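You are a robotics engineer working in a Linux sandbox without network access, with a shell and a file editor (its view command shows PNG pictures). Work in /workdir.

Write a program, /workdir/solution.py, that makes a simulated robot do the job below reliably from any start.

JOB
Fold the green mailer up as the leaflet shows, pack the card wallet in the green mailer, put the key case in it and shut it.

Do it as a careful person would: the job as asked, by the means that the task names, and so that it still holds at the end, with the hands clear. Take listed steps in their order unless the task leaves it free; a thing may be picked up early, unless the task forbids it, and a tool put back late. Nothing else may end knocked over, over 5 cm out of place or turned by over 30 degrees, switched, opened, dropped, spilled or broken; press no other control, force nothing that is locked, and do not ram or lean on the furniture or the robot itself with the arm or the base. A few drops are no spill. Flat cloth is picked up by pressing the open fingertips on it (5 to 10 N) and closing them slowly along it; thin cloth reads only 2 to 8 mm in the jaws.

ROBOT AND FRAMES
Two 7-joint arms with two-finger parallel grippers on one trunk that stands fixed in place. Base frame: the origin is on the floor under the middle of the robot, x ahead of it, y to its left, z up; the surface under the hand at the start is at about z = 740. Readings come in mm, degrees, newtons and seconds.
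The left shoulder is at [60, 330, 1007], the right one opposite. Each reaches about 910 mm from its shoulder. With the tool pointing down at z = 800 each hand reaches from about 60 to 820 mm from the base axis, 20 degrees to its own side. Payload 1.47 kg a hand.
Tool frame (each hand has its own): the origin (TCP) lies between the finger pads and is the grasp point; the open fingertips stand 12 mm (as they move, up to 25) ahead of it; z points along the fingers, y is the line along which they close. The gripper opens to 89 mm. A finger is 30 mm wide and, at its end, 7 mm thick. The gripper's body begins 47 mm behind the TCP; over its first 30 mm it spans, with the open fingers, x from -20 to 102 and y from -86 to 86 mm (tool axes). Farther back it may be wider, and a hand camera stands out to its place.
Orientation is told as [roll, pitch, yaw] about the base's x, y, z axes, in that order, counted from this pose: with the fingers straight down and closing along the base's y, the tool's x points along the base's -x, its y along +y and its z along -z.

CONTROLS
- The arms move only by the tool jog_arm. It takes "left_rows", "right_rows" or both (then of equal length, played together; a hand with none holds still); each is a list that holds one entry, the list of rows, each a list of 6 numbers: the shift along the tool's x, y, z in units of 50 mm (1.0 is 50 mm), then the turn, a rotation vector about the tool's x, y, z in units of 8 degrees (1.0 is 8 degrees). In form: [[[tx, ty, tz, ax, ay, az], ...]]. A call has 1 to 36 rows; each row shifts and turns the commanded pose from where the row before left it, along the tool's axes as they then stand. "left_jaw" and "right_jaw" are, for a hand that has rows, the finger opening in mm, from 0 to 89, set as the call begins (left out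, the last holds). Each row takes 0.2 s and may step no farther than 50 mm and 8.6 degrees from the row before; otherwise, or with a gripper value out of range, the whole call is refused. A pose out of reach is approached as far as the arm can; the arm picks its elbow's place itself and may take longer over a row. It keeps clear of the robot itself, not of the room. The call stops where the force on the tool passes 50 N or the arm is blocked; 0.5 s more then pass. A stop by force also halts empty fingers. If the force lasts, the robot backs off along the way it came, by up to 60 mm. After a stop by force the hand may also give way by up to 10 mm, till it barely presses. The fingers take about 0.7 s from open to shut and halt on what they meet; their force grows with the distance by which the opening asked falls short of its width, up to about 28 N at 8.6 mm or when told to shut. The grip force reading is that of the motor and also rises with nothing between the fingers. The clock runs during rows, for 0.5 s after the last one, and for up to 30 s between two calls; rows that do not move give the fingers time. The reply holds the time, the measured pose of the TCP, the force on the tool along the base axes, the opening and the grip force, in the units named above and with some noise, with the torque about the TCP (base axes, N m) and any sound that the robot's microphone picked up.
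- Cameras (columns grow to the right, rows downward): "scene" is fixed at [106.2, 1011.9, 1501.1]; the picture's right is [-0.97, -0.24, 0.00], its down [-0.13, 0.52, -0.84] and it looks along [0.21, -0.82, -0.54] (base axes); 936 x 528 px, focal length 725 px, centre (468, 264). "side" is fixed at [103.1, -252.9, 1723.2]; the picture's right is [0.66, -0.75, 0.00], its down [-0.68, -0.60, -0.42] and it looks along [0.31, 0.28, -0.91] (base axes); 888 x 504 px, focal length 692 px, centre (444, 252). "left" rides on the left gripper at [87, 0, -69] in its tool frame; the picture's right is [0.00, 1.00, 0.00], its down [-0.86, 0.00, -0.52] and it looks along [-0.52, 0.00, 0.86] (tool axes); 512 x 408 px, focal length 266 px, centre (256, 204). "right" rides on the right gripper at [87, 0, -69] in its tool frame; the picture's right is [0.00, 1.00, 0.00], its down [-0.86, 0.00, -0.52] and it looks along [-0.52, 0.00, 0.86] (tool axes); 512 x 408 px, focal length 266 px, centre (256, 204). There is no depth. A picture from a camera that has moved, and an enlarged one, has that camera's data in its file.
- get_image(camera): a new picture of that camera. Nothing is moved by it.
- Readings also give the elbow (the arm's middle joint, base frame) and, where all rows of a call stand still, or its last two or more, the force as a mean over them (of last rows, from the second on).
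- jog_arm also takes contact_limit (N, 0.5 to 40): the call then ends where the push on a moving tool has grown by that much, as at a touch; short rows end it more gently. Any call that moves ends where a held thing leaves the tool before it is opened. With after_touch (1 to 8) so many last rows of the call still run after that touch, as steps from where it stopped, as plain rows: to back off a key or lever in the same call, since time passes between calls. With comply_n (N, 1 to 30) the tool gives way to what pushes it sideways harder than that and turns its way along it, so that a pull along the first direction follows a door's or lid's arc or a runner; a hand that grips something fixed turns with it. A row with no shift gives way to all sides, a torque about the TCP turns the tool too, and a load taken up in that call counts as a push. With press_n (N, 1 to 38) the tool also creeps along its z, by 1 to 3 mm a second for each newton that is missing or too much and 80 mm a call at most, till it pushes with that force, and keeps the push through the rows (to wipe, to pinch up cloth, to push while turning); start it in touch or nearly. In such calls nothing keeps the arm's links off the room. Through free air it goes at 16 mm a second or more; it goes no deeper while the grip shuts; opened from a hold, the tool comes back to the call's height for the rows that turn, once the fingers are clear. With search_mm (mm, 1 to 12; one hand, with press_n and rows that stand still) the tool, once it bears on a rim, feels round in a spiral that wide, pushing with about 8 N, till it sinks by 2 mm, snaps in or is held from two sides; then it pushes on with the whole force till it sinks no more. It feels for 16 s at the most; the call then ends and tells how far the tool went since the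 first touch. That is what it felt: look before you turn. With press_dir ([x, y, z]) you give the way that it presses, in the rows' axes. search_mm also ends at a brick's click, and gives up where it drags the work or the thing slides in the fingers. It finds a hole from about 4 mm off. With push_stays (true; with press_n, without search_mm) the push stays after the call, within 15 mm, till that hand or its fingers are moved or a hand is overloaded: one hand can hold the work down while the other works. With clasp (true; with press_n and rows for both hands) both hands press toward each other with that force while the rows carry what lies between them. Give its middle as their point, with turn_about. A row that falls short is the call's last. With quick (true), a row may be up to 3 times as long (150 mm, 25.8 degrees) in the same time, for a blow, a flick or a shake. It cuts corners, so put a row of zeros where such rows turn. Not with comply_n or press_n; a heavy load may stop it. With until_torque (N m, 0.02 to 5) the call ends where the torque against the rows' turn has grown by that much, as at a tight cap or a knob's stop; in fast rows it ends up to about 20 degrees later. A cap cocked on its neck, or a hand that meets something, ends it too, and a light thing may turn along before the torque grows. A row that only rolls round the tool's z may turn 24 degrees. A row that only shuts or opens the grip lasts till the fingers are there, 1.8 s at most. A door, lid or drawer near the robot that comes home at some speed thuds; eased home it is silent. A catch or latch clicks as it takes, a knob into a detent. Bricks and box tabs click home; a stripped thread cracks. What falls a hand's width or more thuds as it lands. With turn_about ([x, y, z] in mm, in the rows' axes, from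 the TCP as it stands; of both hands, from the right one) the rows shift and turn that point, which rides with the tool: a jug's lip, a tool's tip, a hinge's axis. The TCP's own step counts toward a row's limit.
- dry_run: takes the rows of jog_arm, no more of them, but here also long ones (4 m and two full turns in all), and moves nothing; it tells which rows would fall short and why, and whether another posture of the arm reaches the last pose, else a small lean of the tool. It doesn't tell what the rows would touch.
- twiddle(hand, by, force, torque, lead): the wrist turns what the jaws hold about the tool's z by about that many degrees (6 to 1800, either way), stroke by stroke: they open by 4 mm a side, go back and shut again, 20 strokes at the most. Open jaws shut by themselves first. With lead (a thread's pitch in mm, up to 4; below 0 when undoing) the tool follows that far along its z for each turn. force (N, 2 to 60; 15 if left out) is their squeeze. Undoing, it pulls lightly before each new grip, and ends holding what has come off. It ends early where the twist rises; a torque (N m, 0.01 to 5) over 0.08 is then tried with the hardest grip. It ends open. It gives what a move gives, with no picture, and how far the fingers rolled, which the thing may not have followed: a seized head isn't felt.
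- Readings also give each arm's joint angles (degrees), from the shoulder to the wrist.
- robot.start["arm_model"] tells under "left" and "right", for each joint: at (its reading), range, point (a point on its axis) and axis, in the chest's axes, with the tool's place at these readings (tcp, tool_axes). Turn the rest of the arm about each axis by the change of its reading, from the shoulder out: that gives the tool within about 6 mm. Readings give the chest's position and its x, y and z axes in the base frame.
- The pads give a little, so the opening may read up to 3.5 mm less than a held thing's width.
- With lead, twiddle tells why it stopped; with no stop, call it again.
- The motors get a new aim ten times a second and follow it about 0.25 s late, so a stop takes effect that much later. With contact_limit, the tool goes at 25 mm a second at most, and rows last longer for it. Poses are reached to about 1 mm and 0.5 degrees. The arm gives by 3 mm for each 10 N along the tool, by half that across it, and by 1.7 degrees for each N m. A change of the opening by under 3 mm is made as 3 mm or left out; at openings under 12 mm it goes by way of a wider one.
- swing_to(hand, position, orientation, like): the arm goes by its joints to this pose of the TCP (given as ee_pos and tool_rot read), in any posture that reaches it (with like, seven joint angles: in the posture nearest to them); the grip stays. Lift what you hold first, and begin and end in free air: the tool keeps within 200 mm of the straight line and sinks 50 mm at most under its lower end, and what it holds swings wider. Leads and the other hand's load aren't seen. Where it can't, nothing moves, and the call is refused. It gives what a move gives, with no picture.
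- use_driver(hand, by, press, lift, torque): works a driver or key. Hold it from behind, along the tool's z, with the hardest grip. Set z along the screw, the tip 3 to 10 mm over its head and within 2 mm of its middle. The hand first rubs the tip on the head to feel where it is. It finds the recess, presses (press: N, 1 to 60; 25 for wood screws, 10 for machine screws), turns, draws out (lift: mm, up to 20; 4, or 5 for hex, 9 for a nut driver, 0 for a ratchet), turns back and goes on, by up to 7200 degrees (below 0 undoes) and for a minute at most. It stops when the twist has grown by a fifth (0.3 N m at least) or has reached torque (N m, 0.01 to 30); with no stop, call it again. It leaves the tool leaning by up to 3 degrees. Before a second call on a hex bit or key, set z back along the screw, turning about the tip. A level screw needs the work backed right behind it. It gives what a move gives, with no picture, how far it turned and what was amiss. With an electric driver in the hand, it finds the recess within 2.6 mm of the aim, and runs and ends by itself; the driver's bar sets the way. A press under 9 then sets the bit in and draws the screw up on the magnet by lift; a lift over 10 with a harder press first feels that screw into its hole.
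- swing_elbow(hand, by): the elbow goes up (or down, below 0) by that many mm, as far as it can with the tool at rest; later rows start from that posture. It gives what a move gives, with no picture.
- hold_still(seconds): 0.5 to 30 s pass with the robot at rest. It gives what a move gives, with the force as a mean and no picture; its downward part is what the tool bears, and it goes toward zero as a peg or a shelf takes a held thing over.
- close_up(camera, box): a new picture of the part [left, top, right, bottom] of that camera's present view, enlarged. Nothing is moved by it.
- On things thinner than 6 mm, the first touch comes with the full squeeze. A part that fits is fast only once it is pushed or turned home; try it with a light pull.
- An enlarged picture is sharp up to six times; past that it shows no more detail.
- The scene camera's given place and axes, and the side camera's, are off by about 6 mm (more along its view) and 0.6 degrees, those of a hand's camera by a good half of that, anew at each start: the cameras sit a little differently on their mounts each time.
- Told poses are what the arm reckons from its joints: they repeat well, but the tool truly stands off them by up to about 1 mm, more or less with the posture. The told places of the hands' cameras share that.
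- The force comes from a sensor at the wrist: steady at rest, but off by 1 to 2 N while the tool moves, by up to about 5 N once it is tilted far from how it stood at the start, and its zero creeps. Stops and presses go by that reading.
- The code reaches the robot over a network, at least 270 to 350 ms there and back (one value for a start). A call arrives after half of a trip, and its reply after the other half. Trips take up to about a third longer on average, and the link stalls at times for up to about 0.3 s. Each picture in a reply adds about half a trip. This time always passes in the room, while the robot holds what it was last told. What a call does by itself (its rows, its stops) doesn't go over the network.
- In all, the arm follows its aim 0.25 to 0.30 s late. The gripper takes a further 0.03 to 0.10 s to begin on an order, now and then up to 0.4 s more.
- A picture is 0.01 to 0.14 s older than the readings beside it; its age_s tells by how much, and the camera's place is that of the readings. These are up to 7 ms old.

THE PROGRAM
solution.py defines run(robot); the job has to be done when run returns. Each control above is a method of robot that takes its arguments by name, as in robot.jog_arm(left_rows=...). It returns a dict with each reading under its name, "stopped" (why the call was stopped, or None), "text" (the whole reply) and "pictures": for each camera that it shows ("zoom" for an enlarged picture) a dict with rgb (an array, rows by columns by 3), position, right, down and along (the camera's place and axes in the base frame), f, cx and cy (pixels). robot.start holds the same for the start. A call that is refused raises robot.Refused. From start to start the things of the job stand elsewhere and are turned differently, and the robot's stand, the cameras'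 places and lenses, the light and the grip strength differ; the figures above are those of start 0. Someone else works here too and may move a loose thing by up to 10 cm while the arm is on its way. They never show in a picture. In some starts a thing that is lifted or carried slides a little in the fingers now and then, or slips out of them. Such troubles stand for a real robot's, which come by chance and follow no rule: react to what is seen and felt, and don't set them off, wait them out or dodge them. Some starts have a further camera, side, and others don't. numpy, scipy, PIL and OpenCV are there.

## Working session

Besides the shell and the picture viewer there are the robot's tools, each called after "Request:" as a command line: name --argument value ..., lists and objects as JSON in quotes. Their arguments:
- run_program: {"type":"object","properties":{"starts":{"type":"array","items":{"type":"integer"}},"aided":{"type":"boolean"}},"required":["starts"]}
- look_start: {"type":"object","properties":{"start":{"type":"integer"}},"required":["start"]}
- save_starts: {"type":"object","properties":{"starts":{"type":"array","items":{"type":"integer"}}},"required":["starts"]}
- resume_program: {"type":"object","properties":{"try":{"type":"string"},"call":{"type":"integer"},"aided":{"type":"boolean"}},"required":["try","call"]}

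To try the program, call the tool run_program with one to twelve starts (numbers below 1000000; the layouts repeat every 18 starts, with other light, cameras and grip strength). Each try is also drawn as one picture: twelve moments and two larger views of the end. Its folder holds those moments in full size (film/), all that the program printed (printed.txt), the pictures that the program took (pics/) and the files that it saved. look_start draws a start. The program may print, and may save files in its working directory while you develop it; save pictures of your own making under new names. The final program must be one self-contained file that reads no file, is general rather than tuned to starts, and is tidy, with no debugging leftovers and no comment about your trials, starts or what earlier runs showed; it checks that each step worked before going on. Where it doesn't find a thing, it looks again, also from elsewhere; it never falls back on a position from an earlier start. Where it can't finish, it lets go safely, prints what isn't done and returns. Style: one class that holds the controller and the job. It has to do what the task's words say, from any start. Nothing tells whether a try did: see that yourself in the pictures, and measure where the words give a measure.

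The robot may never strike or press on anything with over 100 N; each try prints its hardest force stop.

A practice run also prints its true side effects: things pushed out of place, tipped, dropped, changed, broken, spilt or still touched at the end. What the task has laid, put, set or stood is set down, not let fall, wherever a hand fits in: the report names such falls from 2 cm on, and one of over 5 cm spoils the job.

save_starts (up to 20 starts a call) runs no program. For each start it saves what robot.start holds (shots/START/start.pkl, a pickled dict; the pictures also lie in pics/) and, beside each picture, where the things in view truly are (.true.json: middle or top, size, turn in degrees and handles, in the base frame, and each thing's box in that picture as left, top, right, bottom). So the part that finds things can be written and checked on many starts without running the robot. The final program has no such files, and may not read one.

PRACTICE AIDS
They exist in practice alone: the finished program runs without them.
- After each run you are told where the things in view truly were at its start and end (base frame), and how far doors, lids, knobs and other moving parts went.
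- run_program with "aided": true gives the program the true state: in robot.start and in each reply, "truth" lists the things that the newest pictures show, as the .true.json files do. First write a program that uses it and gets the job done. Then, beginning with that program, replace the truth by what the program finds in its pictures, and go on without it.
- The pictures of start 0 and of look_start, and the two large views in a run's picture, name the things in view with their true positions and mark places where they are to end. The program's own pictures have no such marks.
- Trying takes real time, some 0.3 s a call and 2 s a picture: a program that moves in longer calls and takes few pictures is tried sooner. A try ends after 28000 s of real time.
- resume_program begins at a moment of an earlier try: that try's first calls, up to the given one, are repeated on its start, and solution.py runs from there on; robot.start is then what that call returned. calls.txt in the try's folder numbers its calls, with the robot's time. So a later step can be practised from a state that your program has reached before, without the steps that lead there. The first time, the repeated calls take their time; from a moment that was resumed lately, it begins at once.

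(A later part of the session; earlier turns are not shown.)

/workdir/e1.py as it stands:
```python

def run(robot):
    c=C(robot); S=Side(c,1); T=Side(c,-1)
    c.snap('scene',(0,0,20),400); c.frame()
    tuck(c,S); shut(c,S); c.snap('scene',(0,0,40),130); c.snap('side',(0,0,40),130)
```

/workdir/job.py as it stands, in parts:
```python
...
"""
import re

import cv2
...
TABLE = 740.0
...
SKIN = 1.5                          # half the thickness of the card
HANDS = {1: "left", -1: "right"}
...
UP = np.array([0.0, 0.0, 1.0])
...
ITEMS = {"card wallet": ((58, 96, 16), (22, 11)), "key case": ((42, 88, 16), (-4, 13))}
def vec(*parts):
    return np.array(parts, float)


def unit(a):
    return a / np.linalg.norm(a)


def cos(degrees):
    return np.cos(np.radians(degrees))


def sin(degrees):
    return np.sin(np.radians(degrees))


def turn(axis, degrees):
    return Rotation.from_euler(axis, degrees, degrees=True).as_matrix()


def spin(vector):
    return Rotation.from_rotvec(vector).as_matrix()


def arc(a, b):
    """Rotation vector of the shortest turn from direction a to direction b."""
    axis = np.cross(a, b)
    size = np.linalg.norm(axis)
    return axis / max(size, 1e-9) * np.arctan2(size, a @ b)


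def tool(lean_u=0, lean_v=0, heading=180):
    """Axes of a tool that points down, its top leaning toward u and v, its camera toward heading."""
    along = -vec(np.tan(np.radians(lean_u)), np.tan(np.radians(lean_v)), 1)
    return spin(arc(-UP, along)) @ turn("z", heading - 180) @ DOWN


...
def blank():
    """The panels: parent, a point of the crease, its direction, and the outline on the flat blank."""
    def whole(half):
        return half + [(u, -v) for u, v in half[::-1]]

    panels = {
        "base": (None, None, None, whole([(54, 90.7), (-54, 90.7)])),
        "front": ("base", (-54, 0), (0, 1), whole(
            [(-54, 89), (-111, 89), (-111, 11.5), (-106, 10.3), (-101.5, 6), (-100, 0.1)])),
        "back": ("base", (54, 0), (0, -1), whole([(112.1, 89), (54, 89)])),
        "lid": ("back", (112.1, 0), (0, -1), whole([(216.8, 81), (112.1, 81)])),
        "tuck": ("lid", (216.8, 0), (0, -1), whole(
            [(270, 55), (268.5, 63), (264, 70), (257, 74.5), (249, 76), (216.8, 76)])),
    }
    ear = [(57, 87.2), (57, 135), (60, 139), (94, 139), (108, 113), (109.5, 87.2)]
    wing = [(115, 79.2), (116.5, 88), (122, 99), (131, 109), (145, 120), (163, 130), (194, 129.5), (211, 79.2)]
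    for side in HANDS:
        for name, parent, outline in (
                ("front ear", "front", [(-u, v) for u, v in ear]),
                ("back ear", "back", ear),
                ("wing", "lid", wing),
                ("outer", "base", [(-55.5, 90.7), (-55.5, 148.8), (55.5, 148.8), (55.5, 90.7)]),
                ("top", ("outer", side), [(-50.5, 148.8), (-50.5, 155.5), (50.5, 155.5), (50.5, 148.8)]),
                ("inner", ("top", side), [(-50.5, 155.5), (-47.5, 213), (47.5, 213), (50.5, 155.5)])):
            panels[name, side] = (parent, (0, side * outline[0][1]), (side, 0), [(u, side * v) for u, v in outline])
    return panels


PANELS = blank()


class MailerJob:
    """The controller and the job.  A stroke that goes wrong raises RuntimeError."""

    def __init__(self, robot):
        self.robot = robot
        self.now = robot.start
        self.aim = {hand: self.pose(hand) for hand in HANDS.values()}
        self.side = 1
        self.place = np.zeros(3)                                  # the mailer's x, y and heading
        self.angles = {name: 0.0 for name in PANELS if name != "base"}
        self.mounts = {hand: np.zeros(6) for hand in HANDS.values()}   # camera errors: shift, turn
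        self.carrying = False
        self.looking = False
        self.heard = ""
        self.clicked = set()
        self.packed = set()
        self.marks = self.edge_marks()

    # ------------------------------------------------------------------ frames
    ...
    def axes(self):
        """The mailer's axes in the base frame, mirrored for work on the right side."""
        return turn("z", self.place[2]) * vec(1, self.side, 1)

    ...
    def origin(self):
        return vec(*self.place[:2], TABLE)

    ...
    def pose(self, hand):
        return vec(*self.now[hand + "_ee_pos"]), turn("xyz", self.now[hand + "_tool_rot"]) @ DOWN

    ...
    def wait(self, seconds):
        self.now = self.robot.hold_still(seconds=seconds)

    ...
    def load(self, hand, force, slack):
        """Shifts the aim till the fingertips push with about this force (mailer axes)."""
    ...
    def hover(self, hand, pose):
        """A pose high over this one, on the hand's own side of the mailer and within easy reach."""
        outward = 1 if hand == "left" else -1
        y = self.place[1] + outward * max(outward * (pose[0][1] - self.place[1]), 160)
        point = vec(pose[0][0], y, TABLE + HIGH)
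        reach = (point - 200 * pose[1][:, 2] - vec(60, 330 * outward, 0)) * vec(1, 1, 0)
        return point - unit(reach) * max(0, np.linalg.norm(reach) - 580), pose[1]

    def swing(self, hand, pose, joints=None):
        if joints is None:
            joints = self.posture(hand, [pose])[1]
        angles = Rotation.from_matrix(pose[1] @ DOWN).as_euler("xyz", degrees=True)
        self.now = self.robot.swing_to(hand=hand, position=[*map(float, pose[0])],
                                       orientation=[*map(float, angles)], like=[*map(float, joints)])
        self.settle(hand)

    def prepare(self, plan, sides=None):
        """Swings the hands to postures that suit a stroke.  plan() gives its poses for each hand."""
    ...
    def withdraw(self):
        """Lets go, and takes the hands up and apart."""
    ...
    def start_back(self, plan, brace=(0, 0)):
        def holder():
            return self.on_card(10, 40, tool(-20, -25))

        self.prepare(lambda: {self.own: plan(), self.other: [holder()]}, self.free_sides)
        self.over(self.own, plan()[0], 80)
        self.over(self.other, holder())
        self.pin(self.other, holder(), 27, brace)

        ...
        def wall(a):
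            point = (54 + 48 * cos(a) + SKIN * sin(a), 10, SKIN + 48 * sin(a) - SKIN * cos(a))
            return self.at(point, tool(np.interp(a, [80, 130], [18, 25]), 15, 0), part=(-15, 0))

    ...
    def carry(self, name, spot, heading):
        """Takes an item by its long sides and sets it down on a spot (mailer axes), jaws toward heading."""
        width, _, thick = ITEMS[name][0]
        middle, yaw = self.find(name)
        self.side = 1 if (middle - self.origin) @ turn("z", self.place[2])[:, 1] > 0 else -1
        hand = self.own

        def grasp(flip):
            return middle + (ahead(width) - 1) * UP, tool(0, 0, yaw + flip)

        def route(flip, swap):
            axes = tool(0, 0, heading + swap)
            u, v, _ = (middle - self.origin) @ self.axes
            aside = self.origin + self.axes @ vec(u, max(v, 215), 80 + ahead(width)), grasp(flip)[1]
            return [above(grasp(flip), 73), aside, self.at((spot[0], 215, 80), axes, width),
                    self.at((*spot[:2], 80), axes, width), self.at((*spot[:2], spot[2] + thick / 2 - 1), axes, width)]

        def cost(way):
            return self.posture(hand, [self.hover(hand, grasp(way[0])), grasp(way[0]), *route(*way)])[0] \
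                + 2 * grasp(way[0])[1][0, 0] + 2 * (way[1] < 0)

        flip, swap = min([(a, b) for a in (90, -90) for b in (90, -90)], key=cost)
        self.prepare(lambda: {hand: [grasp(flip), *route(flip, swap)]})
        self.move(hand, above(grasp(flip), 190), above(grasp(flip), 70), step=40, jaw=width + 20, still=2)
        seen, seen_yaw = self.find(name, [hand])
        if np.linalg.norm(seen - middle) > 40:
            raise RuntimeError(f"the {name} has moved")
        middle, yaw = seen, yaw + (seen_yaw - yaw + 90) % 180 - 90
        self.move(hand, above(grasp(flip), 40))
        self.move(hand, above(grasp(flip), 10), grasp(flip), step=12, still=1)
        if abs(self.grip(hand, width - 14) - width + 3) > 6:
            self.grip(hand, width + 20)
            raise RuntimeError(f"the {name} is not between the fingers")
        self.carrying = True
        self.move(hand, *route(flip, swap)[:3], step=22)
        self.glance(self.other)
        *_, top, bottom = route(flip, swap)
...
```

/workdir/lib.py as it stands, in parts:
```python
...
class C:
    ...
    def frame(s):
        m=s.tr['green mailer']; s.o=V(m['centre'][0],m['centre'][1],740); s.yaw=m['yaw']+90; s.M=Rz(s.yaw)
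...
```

```bash
cd /workdir && python3 - <<'E'
s=open('job.py').read()
s=s.replace('import re\n','import itertools\nimport re\n',1)
s=s.replace("[(-54, 89), (-111, 89), (-111, 11.5)","[(-54, 87.2), (-111, 87.2), (-111, 11.5)").replace("whole([(112.1, 89), (54, 89)])","whole([(112.1, 87.2), (54, 87.2)])").replace("whole([(216.8, 81), (112.1, 81)])","whole([(216.8, 79.2), (112.1, 79.2)])")
s=s.replace('''        self.place = np.zeros(3)                                  # the mailer's x, y and heading
        self.angles = {name: 0.0 for name in PANELS if name != "base"}
        self.mounts = {hand: np.zeros(6) for hand in HANDS.values()}   # camera errors: shift, turn
''','''        self.state = dict.fromkeys([*PLACE, *CREASES, *MOUNTS], 0.0)
''')
s=s.replace('''PANELS = blank()
''','''PANELS = blank()
# what the pictures are asked: where the mailer lies, its creases' angles, the hand cameras' errors
PLACE = ["x", "y", "heading"]
CREASES = list(PANELS)[1:]
MOUNTS = list(itertools.product(HANDS.values(), range(6)))
''')
s=s.replace("self.angles","self.state").replace("self.place[2]",'self.state["heading"]').replace("self.place[1]",'self.state["y"]').replace("vec(*self.place[:2], TABLE)",'vec(self.state["x"], self.state["y"], TABLE)')
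s=s.replace("        self.packed = set()\n        self.marks = self.edge_marks()\n","        self.chart, self.marks = self.draw_blank()\n")
s=s.replace(", self.free_sides)",")")
s=s.replace('''    #VISION
''','''    @staticmethod
    def draw_blank():
        """A chart of the flat blank (panel numbers, four cells a mm), and marks along the panels' edges:
        panel, u, v, z, the edge's direction, and on a crease the side to which its round bulges."""
        chart = np.zeros((2400, 2400), np.uint8)
        for number, (*_, outline) in enumerate(PANELS.values(), 1):
            cv2.fillPoly(chart, [np.int32(np.round(4 * np.fliplr(outline) + 1200))], number)
        marks = []
        for number, (*_, outline) in enumerate(PANELS.values()):
            for a, b in zip(np.array(outline), np.roll(outline, -1, 0)):
                count, way = int(np.linalg.norm(b - a) / 4), unit(b - a)
                for point in np.linspace(a, b, 2 * count + 1)[1::2]:
                    crease = all(chart[tuple(np.int32(4 * point + k * vec(way[1], -way[0]) + 1200))] for k in (-3, 3))
                    marks += [(number, *point, 0 if crease else k * SKIN, *way, 0, k * crease) for k in (-1, 1)]
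        return chart, np.array(marks)

    @staticmethod
    def frames(state):
        """For each panel the turn and the shift that take it from the flat blank to the base frame."""
        frames = {"base": (turn("z", state["heading"]), vec(state["x"], state["y"], TABLE + SKIN))}
        for name in CREASES:
            parent, point, way, _ = PANELS[name]
            axes, shift = frames[parent]
            fold, point = spin(np.radians(state[name]) * vec(*way, 0)), vec(*point, 0)
            frames[name] = axes @ fold, shift + axes @ (point - fold @ point)
        return [np.array(column) for column in zip(*frames.values())]

    def view(self, camera, picture):
        """Adds white-balanced colours, greenness and a mask of the hand's own fingers to a picture."""
        rgb = picture["rgb"].astype(np.float32)
        grey = (np.ptp(rgb, axis=2) < 0.3 * rgb.max(2)) & (rgb.min(2) > 50) & (rgb.max(2) < 250)
        if grey.sum() > 500:
            cast = np.median(rgb[grey] / rgb[grey].mean(1, keepdims=True), 0)
            rgb /= cast.astype(np.float32)
        rgb = cv2.GaussianBlur(rgb, (0, 0), 0.7)
        green = rgb[..., 1] - (rgb[..., 0] + rgb[..., 2]) / 2
        rows = (np.arange(len(rgb))[:, None] - picture["cy"]) / picture["f"]
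        fingers = (camera in HANDS.values()) & (rows > 0.12) & (rgb.max(2) < 70) & (green < 8)
        return dict(picture, camera=camera, rgb=rgb, green=green,
                    card=((green / (rgb.sum(2) + 30) - 0.02) / 0.07).clip(0, 1),
                    free=1 - cv2.dilate(np.float32(fingers), np.ones((5, 5))))

    def snap(self, camera, zoom=False):
        """A new picture, if asked enlarged to the mailer."""
        if zoom:
            whole = self.robot.start["pictures"][camera]
            point, axes = self.pose(camera)
            lens = dict(whole, camera=camera, position=point + axes @ vec(87, 0, -69), right=axes[:, 1],
                        down=axes @ vec(-0.856, 0, -0.516), along=axes @ vec(-0.516, 0, 0.856))
            pixels = self.project(lens, self.state, self.edges(self.state, self.marks))[0]
            size = vec(*whole["rgb"].shape[1::-1])
            half = size / 2 * min(1, ((np.ptp(pixels, axis=0) + 50) / size).max())
            middle = ((pixels.min(0) + pixels.max(0)) / 2).clip(half, size - half)
            self.now = self.robot.close_up(camera=camera, box=[*map(int, np.r_[middle - half, middle + half])])
        else:
            self.now = self.robot.get_image(camera=camera)
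        return self.view(camera, self.now["pictures"]["zoom" if zoom else camera])

    @staticmethod
    def lens(view, state):
        """The camera's place and axes, with the errors of its mount taken out."""
        errors = vec(*[state.get((view["camera"], k), 0) for k in range(6)])
        axes = np.array([view["right"], view["down"], view["along"]])
        return view["position"] + errors[:3] @ axes, spin(errors[3:] / 500) @ axes

    def project(self, view, state, points):
        place, axes = self.lens(view, state)
        local = (points - place) @ axes.T
        depth = local[..., 2].clip(1)
        return view["f"] * local[..., :2] / depth[..., None] + (view["cx"], view["cy"]), depth

    @staticmethod
    def sample(image, pixels):
        return cv2.remap(image, np.float32(pixels - 0.5), None, cv2.INTER_LINEAR)

    def edges(self, state, marks, along=0.0):
        axes, shifts = (column[np.int32(marks[:, 0])] for column in self.frames(state))
        return np.einsum("nij,nj->ni", axes, marks[:, 1:4] + along * marks[:, 4:7]) + shifts

    def cast(self, view, state, pixels):
        """Whether the model shows a green face (not a cut edge) at these pixels, and how far off it is."""
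        place, axes = self.lens(view, state)
        rays = np.c_[(pixels - (view["cx"], view["cy"])) / view["f"], np.ones(len(pixels))] @ axes
        green, depth = np.zeros(len(rays), bool), np.full(len(rays), np.inf)
        for number, (panel, shift) in enumerate(zip(*self.frames(state)), 1):
            start, way = (place - shift) @ panel, panel.T @ rays.T + 1e-9
            for face in -1, 1:
                far = (face * np.sign(start[2]) * SKIN - start[2]) / way[2]
                u, v = np.int32((4 * (start[:2, None] + far * way[:2]) + 1200.5).clip(0, 2399))
                hit = (self.chart[u, v] == number) & (far > 0) & (far < depth)
                green[hit], depth[hit] = face > 0, far[hit]
        return green, depth

    def scan(self, views, choices, cell):
        """Takes the choice of values under which the model covers most green and least else."""
        grids = []
        for view in views:
            gap = max(2, cell * view["f"] / max(400, view["position"][2] - TABLE))
            rows, columns = view["green"].shape
            pixels = np.stack(np.meshgrid(np.arange(1, columns, gap), np.arange(1, rows, gap)), -1)
            worth = (self.sample(view["card"], pixels) - 0.6) * self.sample(view["free"], pixels)
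            grids.append((view, pixels.reshape(-1, 2), worth.ravel()))

        def cover(values):
            state = {**self.state, **dict(zip(choices, values))}
            return sum(worth[self.cast(view, state, pixels)[0]].sum() for view, pixels, worth in grids)

        self.state.update(zip(choices, max(itertools.product(*choices.values()), key=cover)))

    def match(self, view, reach):
        """The marks that bound green in this view, their outward normals, and the nearest such edges
        in the picture: their pixels, and how clear they are."""
        pixels, depth = self.project(view, self.state, self.edges(self.state, self.marks))
        way = self.project(view, self.state, self.edges(self.state, self.marks, 1.0))[0] - pixels
        normals = way[:, ::-1] * (1, -1) / np.linalg.norm(way, axis=1, keepdims=True).clip(1e-6)
        bulge = normals * (self.marks[:, 7] * SKIN * view["f"] / depth)[:, None]
        (green_a, depth_a), (green_b, depth_b) = (
            self.cast(view, self.state, pixels + bulge + k * normals) for k in (1, -1))
        outward = np.where(self.marks[:, 7] != 0, self.marks[:, 7], green_b * 1.0 - green_a)
        seen = np.where(self.marks[:, 7] != 0, np.isinf(np.where(outward > 0, depth_a, depth_b)), outward != 0)
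        seen &= np.minimum(depth_a, depth_b) > depth - 6
        seen &= self.sample(view["free"], pixels[None])[0] > 0.99
        if not seen.any():
            return None
        normals, pixels, bulge = (normals * outward[:, None])[seen], pixels[seen], bulge[seen]
        span = int(reach * view["f"] / np.median(depth)) + 1
        steps = np.arange(-span - 2, span + 3)
        line = (pixels + bulge)[:, None] + steps[:, None] * normals[:, None]
        green, card = self.sample(view["green"], line), self.sample(view["card"], line)
        drop = (green[:, 1:-3] - green[:, 3:-1]).clip(0)
        gate = card[:, :-4] * (1 - card[:, 4:].clip(0, 0.8)) * (self.sample(view["free"], line).min(1) > 0.99)[:, None]
        clear = gate * drop / (green[:, :-4].clip(0) + 10)
        best = (clear * np.exp(-(steps[2:-2] / span) ** 2)).argmax(1)
        weights = drop * (np.abs(np.arange(drop.shape[1]) - best[:, None]) <= 2) + 1e-6
        offsets = weights @ steps[2:-2] / weights.sum(1)
        return self.marks[seen], normals, pixels + offsets[:, None] * normals, clear[np.arange(len(best)), best]

    def misses(self, view, state, marks, normals, found):
        pixels, depth = self.project(view, state, self.edges(state, marks))
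        return ((pixels - found) * normals).sum(1) * depth / view["f"]

    def fit(self, views, names, reaches):
        """Draws the model's edges onto the pictures'.  Returns the share of them that agree."""
        start, share = vec(*[self.state[name] for name in names]), 0
        firmness = vec(*[0.15 if name in MOUNTS else 0.05 if name in CREASES else 0.001 for name in names])
        for reach in reaches:
            matches = [(view, found) for view in views for found in [self.match(view, reach)] if found]
            if not matches:
                return 0

            def misses(**_):
                return np.concatenate([self.misses(view, self.state, *found[:3]) for view, found in matches])

            miss, slopes = misses(), []
            for name in names:
                self.state[name] += 0.1
                slopes.append((misses() - miss) / 0.1)
                self.state[name] -= 0.1
            slopes, now = np.array(slopes), vec(*[self.state[name] for name in names])
            clear = np.concatenate([found[3] for _, found in matches]) > 0.1
            step = np.zeros(len(names))
            for scale in reach / 2, reach / 3, reach / 4:
                weights = clear / (1 + ((miss + step @ slopes) / scale) ** 2)
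                step = -np.linalg.solve(slopes * weights @ slopes.T + np.diag(firmness),
                                        slopes @ (weights * miss) + firmness * (now - start))
            self.state.update(zip(names, now + step))
            share = np.mean(clear & (np.abs(miss + step @ slopes) < 1.5))
        return share

    def search(self, views, span, twist):
        """Looks for the mailer this far round its last place."""
        for count, shrink in (7, 1), (3, 6), (3, 12), (3, 24):
            self.scan(views, {name: self.state[name] + np.linspace(-size, size, count) / shrink
                              for name, size in zip(PLACE, (span, span, twist))}, max(5, 14 / shrink))

    def watch(self, hand, place, target, heading=180):
        """Swings a hand's camera to a place from which it sees a target clear of the fingers."""
        axes = tool(0, 0, heading)
        axes = spin(arc(axes @ vec(-sin(41), 0, cos(41)), target - place)) @ axes
        self.swing(hand, (place - axes @ vec(87, 0, -69), axes))

    def take_posts(self, forward=-70, heading=180):
        for side, hand in HANDS.items():
            self.watch(hand, self.origin + vec(forward, 195 * side, 400),
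                       self.origin + 50 * self.axes[:, 0] + 30 * UP, heading)
        self.wait(0.5)
        self.looking = True

    def survey(self):
        """Finds the flat blank, and from views of it from both ends the errors of the hand cameras."""
        views = [self.view(*entry) for entry in self.robot.start["pictures"].items()]
        self.state["x"], self.state["y"] = (self.aim["left"][0] + self.aim["right"][0])[:2] / 2
        for _ in range(3):
            self.search(views, 240, 75)
            self.search(views, 60, 20)
            views = []
            for post in (230, 0), (-70, 180):
                self.take_posts(*post)
                views += [self.snap(hand) for hand in HANDS.values()]
            self.fit(views, PLACE, (25, 15, 10))
            if self.fit(views, PLACE + MOUNTS, (10, 6, 4, 3, 2.5, 2.5)) > 0.6:
                return
            self.state.update(dict.fromkeys(MOUNTS, 0.0))
            views.append(self.snap("scene"))
        raise RuntimeError("the flat mailer was not found")

    def look(self, expected):
        """Measures the mailer anew after a stroke that should have set these creases to these angles."""
        if not self.looking:
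            self.take_posts()
        ranges = {name: np.linspace(self.state[name], angle, 4) for name, angle in expected.items()}
        self.state.update(expected)
        for zoom in True, False, False:
            views = [self.snap(hand, zoom) for hand in HANDS.values()]
            if not zoom:
                self.search(views, 120, 45)
            self.scan(views, ranges, 6)
            self.fit(views, PLACE, (16, 10, 6, 4))
            for name in expected:
                self.scan(views, {name: self.state[name] + np.arange(-21, 22, 3)}, 3)
            loose = [name for name in CREASES if name in expected or name in ("front", "back", "lid", "tuck")]
            if self.fit(views, PLACE + loose, (6, 4, 3, 2.5)) > 0.55:
                return
        raise RuntimeError("the mailer was not recognised")

    def glance(self, hand):
        """Takes up a small shift of the mailer with one camera."""
        if self.fit([self.snap(hand, True)], PLACE, (10, 6, 3, 2.5)) < 0.35:
            raise RuntimeError("the mailer is not where it was")

    def spot(self, name, view, floor=0):
        """The middle of an item and the direction across it, if this view shows all of it."""
        (width, length, thick), (hue, spread) = ITEMS[name]
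        steps = np.arange(-500, 500, 1.5)
        points = self.origin + np.stack(np.meshgrid(steps, steps, [floor + thick / 2], indexing="ij"), -1)[:, :, 0]
        flat = cv2.cvtColor(self.sample(view["rgb"], self.project(view, self.state, points)[0]), cv2.COLOR_RGB2HSV)
        mask = (np.abs((flat[..., 0] - hue + 180) % 360 - 180) < spread) & (flat[..., 1] > 0.5) & (flat[..., 2] > 25)
        mask = cv2.morphologyEx(np.uint8(mask), cv2.MORPH_CLOSE, np.ones((3, 3)))
        mask = cv2.morphologyEx(mask, cv2.MORPH_OPEN, np.ones((3, 3)))
        for outline in cv2.findContours(mask, cv2.RETR_EXTERNAL, cv2.CHAIN_APPROX_NONE)[0]:
            corners = 1.5 * cv2.boxPoints(cv2.minAreaRect(outline))[:, ::-1] - 500
            across, along = sorted(np.diff(corners[:3], axis=0), key=np.linalg.norm)
            size = np.linalg.norm([across, along], axis=1)
            if (np.abs(size - (width + 5, length + 5)) < 13).all() and 2.25 * cv2.contourArea(outline) > 0.75 * size.prod():
                return self.origin + vec(*corners.mean(0), floor + thick / 2), np.degrees(np.arctan2(across[1], across[0]))
        return None

    def find(self, name):
        """Looks for an item from where the cameras are, and then over other parts of the table."""
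        for camera in *HANDS.values(), "scene":
            found = self.spot(name, self.snap(camera))
            if found:
                return found
        for forward, (side, hand) in itertools.product((130, -40), HANDS.items()):
            target = self.origin + vec(forward, 260 * side, 0)
            self.watch(hand, target + vec(-160, 0, 440), target)
            self.looking = False
            found = self.spot(name, self.snap(hand))
            if found:
                return found
        raise RuntimeError(f"the {name} was not found")
''')
s=s.replace('''        seen, seen_yaw = self.find(name, [hand])
        if np.linalg.norm(seen - middle) > 40:
            raise RuntimeError(f"the {name} has moved")
        middle, yaw = seen, yaw + (seen_yaw - yaw + 90) % 180 - 90
''','''        seen = self.spot(name, self.snap(hand))
        if not seen or np.linalg.norm(seen[0] - middle) > 40:
            raise RuntimeError(f"the {name} has moved")
        middle, yaw = seen[0], yaw + (seen[1] - yaw + 90) % 180 - 90
''')
s=s.replace('''        hand = self.own

        def grasp(flip):''','''        hand, spot = self.own, vec(*spot) * (1, self.side, 1)

        def grasp(flip):''').replace("axes = tool(0, 0, heading + swap)","axes = tool(0, 0, self.side * heading + swap)")
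s=s.replace('''        self.prepare(lambda: {hand: [grasp(flip), *route(flip, swap)]})
''','''        if not self.looking:
            self.take_posts()
        self.prepare(lambda: {hand: [grasp(flip), *route(flip, swap)]})
''')
s=s.replace("            def misses(**_):","            def misses():")
s=s.replace('''    #JOB
''','''    def until(self, what, done, stroke, expected=None):
        """Repeats a stroke, and looks after each, till it has worked."""
        for _ in range(4):
            if done():
                return
            try:
                stroke()
            except (RuntimeError, self.robot.Refused) as trouble:
                print(f"while trying to {what}: {trouble}")
            self.withdraw()
            self.look(expected or {})
        if not done():
            raise RuntimeError(f"could not {what}")

    def bend(self, what, stroke, least, expected):
        """Repeats a stroke till the creases stand at least at these angles."""
        self.until(what, lambda: all(self.state[name] >= angle for name, angle in least.items()), stroke, expected)

    def outline(self, name, found):
        """An item's corners in mailer axes."""
        corners = np.array([(1, 1, 0), (1, -1, 0), (-1, -1, 0), (-1, 1, 0)]) * ITEMS[name][0] / 2
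        return (found[0] + corners @ turn("z", found[1]).T - self.origin) @ self.axes

    def lies_within(self, name, middle, half, floor):
        for hand in HANDS.values():
            found = self.spot(name, self.snap(hand), floor)
            if found:
                return (np.abs(self.outline(name, found)[:, :2] - middle) < half).all()
        return False

    def shift(self, name, spot, heading):
        """Carries an item till it is seen to lie at a spot."""
        target = self.origin + turn("z", self.state["heading"]) @ spot

        def there():
            return any(found and np.linalg.norm((found[0] - target)[:2]) < 25
                       for found in [self.spot(name, self.snap(hand), spot[2]) for hand in HANDS.values()])

        self.until(f"move the {name}", there, lambda: self.carry(name, spot, heading))

    def fold_back(self):
        """Folds the back wall from the side to which the lid points.  An item that lies where the
        finger has to go waits on the flat side flap meanwhile."""
        side = 1 if self.state["heading"] > 0 else -1
        waiting = []
        for name in ITEMS:
            found = self.find(name)
            self.side = side
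            zone = np.float32([(200, 76), (256, 76), (256, 132), (200, 132)])
            if cv2.intersectConvexConvex(zone, np.float32(self.outline(name, found)[:, :2]))[0] > 0:
                waiting.append((name, found))
                self.shift(name, vec(0, 175 * side, 2 * SKIN), 90)
        self.side = side
        self.until("lift the lid", lambda: self.lid > 8, self.lift_lid, {"back": 3, "lid": 17})
        self.bend("raise the back wall", self.raise_back, {"back": 20}, {"back": 33, "lid": 20})
        self.bend("sweep the back wall over", self.sweep_back, {"back": 55}, {"back": 68, "lid": 20})
        self.bend("fold the back wall", self.crease_back, {"back": 82}, {"back": 86, "lid": -30})
        for name, (middle, yaw) in waiting:
            spot = (middle - self.origin) @ turn("z", self.state["heading"])
            self.shift(name, spot * (1, 1, 0), yaw - self.state["heading"])

    def fold_tray(self):
        self.bend("lift the front wall", self.lift_front, {"front": 8}, {"front": 19})
        self.bend("fold the front wall", self.crease_front, {"front": 80}, {"front": 87})
        self.fold_back()
        for side in -1, 1:
            self.side, ears = side, [("front ear", side), ("back ear", side)]
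            self.bend("fold the ears in", self.fold_ears, dict.fromkeys(ears, 78), dict.fromkeys(ears, 90))
        for side in 1, -1:
            self.side, self.heard, wall = side, "", [("outer", side), ("top", side), ("inner", side)]
            self.bend("roll a side wall over", self.roll_side, {wall[0]: 82}, dict.fromkeys(wall, 90))
            self.until("click a side wall home", lambda: side in self.clicked, self.click_side)

    def pack(self):
        floor = 2 * SKIN
        for name, ((*_, thick), _) in ITEMS.items():
            self.until(f"pack the {name}", lambda: self.lies_within(name, (0, 0), (57, 87), floor),
                       lambda: self.carry(name, (0, 0, floor), 0), {"lid": self.state["lid"] - 6})
            floor += thick

    def shut(self):
        for side in -1, 1:
            self.side = side
            self.bend("fold a wing", self.fold_wing, {("wing", side): 80}, {"lid": 0, ("wing", side): 88})
        self.bend("fold the tuck flap", self.fold_tuck, {"tuck": 48}, {"lid": -6, "tuck": 62})
        self.until("shut the lid", lambda: self.lid > 176 and self.state["tuck"] > 78,
                   self.shut_lid, {"lid": 91, "tuck": 89})

    def work(self):
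        steps = [("finding the mailer", self.survey), ("folding the mailer", self.fold_tray),
                 ("packing the card wallet and the key case", self.pack), ("shutting the mailer", self.shut)]
        try:
            while steps:
                steps[0][1]()
                steps.pop(0)
            print("done: the mailer is folded, packed and shut")
        except (RuntimeError, self.robot.Refused) as trouble:
            self.withdraw()
            print(f"{trouble}; not done:", ", ".join(what for what, _ in steps))


def run(robot):
    MailerJob(robot).work()
''')
open('job.py','w').write(s)
E
cat > t2.py <<'E'
import pickle,time,json,sys
exec(open('job.py').read())
np.set_printoptions(precision=1,suppress=True,linewidth=200)
L=json.load(open('layouts.json'))
class Rb: pass
for k in range(18):
    r=Rb(); r.start=pickle.load(open(f'shots/{k}/start.pkl','rb')); j=MailerJob(r); t=time.time()
    views=[j.view(*e) for e in r.start['pictures'].items()]
    j.state["x"], j.state["y"] = (j.aim["left"][0] + j.aim["right"][0])[:2] / 2
    m=L[str(k)]['green mailer']; tr=vec(*m['centre'][:2],m['yaw']+90); e=lambda:vec(*[j.state[n] for n in PLACE])-tr
    j.search(views,240,75); a=e(); j.search(views,60,20); b=e(); t1=time.time()-t
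    hv=[v for v in views if v['camera'] in('left','right')]; j.fit(hv,PLACE,(25,15,10)); sh=j.fit(hv,PLACE+MOUNTS,(10,6,4,3,2.5,2.5))
    s=f'{k} {a} {b} {e()} {sh:.2f} {t1:.0f}s {time.time()-t-t1:.1f}s'
    for n in ITEMS:
        s+=' '+n[0]
        for v in views:
            f=j.spot(n,v); T=L[str(k)][n]
            s+=' '+v['camera'][:2]+('-' if not f else f"{np.linalg.norm((f[0]-T['centre'])[:2]):.0f}/{(f[1]-T['yaw']+90)%180-90:.0f}")
    print(s,flush=True)
E
timeout 560 python3 t2.py
```

```text
0 [  36.1   77.4 -117.5] [  36.1   77.4 -117.5] [  36.2   74.9 -113.2] 0.07 11s 0.2s c sc20/1 ri- le5/0 si1/-1 k sc- ri- le- si-
1 [ 0.8  2.8 -1.1] [-1.8  0.2 -0.3] [ 4.7 -1.7 -0.1] 0.83 12s 0.2s c sc7/-0 ri7/0 le6/0 si- k sc- ri4/-0 le- si-
2 [-5.4 -2.9  1.8] [-2.9 -0.4  0.9] [ 3.1 -1.6  0.7] 0.85 18s 0.2s c sc13/1 ri- le3/0 si- k sc- ri- le- si-
3 [-1.2 -1.7 -0.1] [-3.7  3.3 -0.1] [ 3.6  6.  -0.4] 0.85 17s 0.2s c sc4/4 ri- le8/1 si- k sc- ri- le- si10/-1
4 [ 2.8  4.1 -0.2] [ 0.2  1.6 -0.2] [ 1.  -0.8  0. ] 0.86 15s 0.2s c sc25/1 ri- le3/-1 si1/-1 k sc- ri- le- si-
5 [-0.4 -0.3  0.9] [2.1 2.2 0. ] [ 2.8  1.8 -0.3] 0.85 17s 0.2s c sc16/0 ri- le4/0 si2/0 k sc- ri- le- si0/-0
6 [-4.4  1.8 -0.9] [-1.9  1.8 -0.9] [ 2.3 -1.2 -0.2] 0.87 15s 0.2s c sc7/0 ri- le3/0 si6/-1 k sc5/0 ri- le- si7/-1
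7 [ 4.7 -7.4 -0.1] [ 2.2 -2.4 -0.1] [ 4.5 -2.1 -0.2] 0.80 14s 0.2s c sc4/-1 ri- le5/-0 si6/-1 k sc10/-0 ri- le- si-
8 [-1.6 -8.2 -0.5] [ 0.9 -3.2 -0.5] [ 3.  -2.6  0. ] 0.82 16s 0.1s c sc8/0 ri- le2/0 si- k sc- ri- le- si-
9 [ 5.  -2.2  1.4] [ 2.5  2.8 -1.1] [ 0.8  0.2 -0.5] 0.79 14s 0.1s c sc- ri- le- si3/-0 k sc- ri- le- si-
10 [-4.6 -1.4  0.9] [-2.1 -1.4  0. ] [-0.   6.3 -0.3] 0.81 18s 0.2s c sc17/2 ri- le- si- k sc11/3 ri- le- si-
11 [-3.9 -5.9  0.1] [-1.4 -3.4 -0.7] [ 2.9 -3.9 -0.3] 0.83 13s 0.2s c sc17/1 ri- le- si9/1 k sc- ri5/-0 le- si6/-2
12 [0.9 5.2 0.2] [0.9 2.8 0.2] [ 3.7 -2.6  0.1] 0.83 16s 0.2s c sc6/1 ri- le6/-0 si6/0 k sc9/-0 ri- le- si-
13 [-4.4 -4.6  0. ] [-1.9 -2.1  0. ] [1.6 0.4 0.3] 0.84 9s 0.1s c sc5/-0 ri- le3/1 si9/1 k sc- ri- le- si-
14 [-3.3 -3.8  0.5] [ 1.7 -1.2  0.5] [ 3.8 -1.   0.3] 0.84 17s 0.1s c sc7/-0 ri- le3/0 si- k sc- ri6/0 le- si-
15 [-4.4 -1.   0.8] [-4.4 -1.  -0.1] [ 0.9  1.  -0.1] 0.81 12s 0.1s c sc9/0 ri- le5/-0 si4/-0 k sc14/-1 ri- le- si-
16 [ 2.1  0.  -0.6] [2.1 0.  0.2] [ 3.8 -4.4  0.6] 0.81 14s 0.2s c sc3/-1 ri- le5/0 si- k sc- ri5/0 le- si-
17 [-0.1 -0.7  0.5] [-5.1  1.8 -0.3] [-3.3  2.3  0.1] 0.84 12s 0.1s c sc3/-0 ri- le4/-0 si- k sc- ri3/-0 le- si-
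```

```bash
cd /workdir && ls -la && wc -l job.py lib.py steps.py e1.py t2.py
```

```text
total 304
drwxr-xr-x  6 agent agent  4096 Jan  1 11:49 .
drwxr-xr-x 22 root  root   4096 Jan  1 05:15 ..
-rw-r--r--  1 agent agent  2894 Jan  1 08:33 chk.py
-rw-r--r--  1 agent agent   187 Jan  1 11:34 e1.py
-rw-r--r--  1 agent agent   597 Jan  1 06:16 fitc.py
-rw-r--r--  1 agent agent   882 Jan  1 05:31 geo.py
-rw-r--r--  1 agent agent 57784 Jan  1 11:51 job.py
-rw-r--r--  1 agent agent  1968 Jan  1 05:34 kin.py
-rw-r--r--  1 agent agent 64587 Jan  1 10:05 layouts.json
-rwxr-xr-x  1 agent agent   243 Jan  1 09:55 lg.sh
-rw-r--r--  1 agent agent 14537 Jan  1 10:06 lib.py
-rw-r--r--  1 agent agent 14537 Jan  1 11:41 lib_046.py
-rw-r--r--  1 agent agent  1625 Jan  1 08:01 model.py
-rw-r--r--  1 agent agent   532 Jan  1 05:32 mont.py
-rw-r--r--  1 agent agent   884 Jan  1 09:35 ov.py
drwxr-xr-x  2 agent agent  4096 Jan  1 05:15 pics
-rw-r--r--  1 agent agent  1419 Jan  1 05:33 rect.py
drwxr-xr-x 50 agent agent  4096 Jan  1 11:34 runs
drwxr-xr-x 20 agent agent  4096 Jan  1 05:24 shots
-rw-r--r--  1 agent agent 27362 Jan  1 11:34 solution.py
drwxr-xr-x  3 agent agent  4096 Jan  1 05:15 start0
-rw-r--r--  1 agent agent 12638 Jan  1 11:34 steps.py
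-rw-r--r--  1 agent agent 12638 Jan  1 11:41 steps_046.py
-rw-r--r--  1 agent agent   937 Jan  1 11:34 t1.py
-rw-r--r--  1 agent agent  1092 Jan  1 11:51 t2.py
-rw-r--r--  1 agent agent   765 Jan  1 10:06 t3.py
 1119 job.py
  231 lib.py
  206 steps.py
    5 e1.py
   19 t2.py
 1580 total
```

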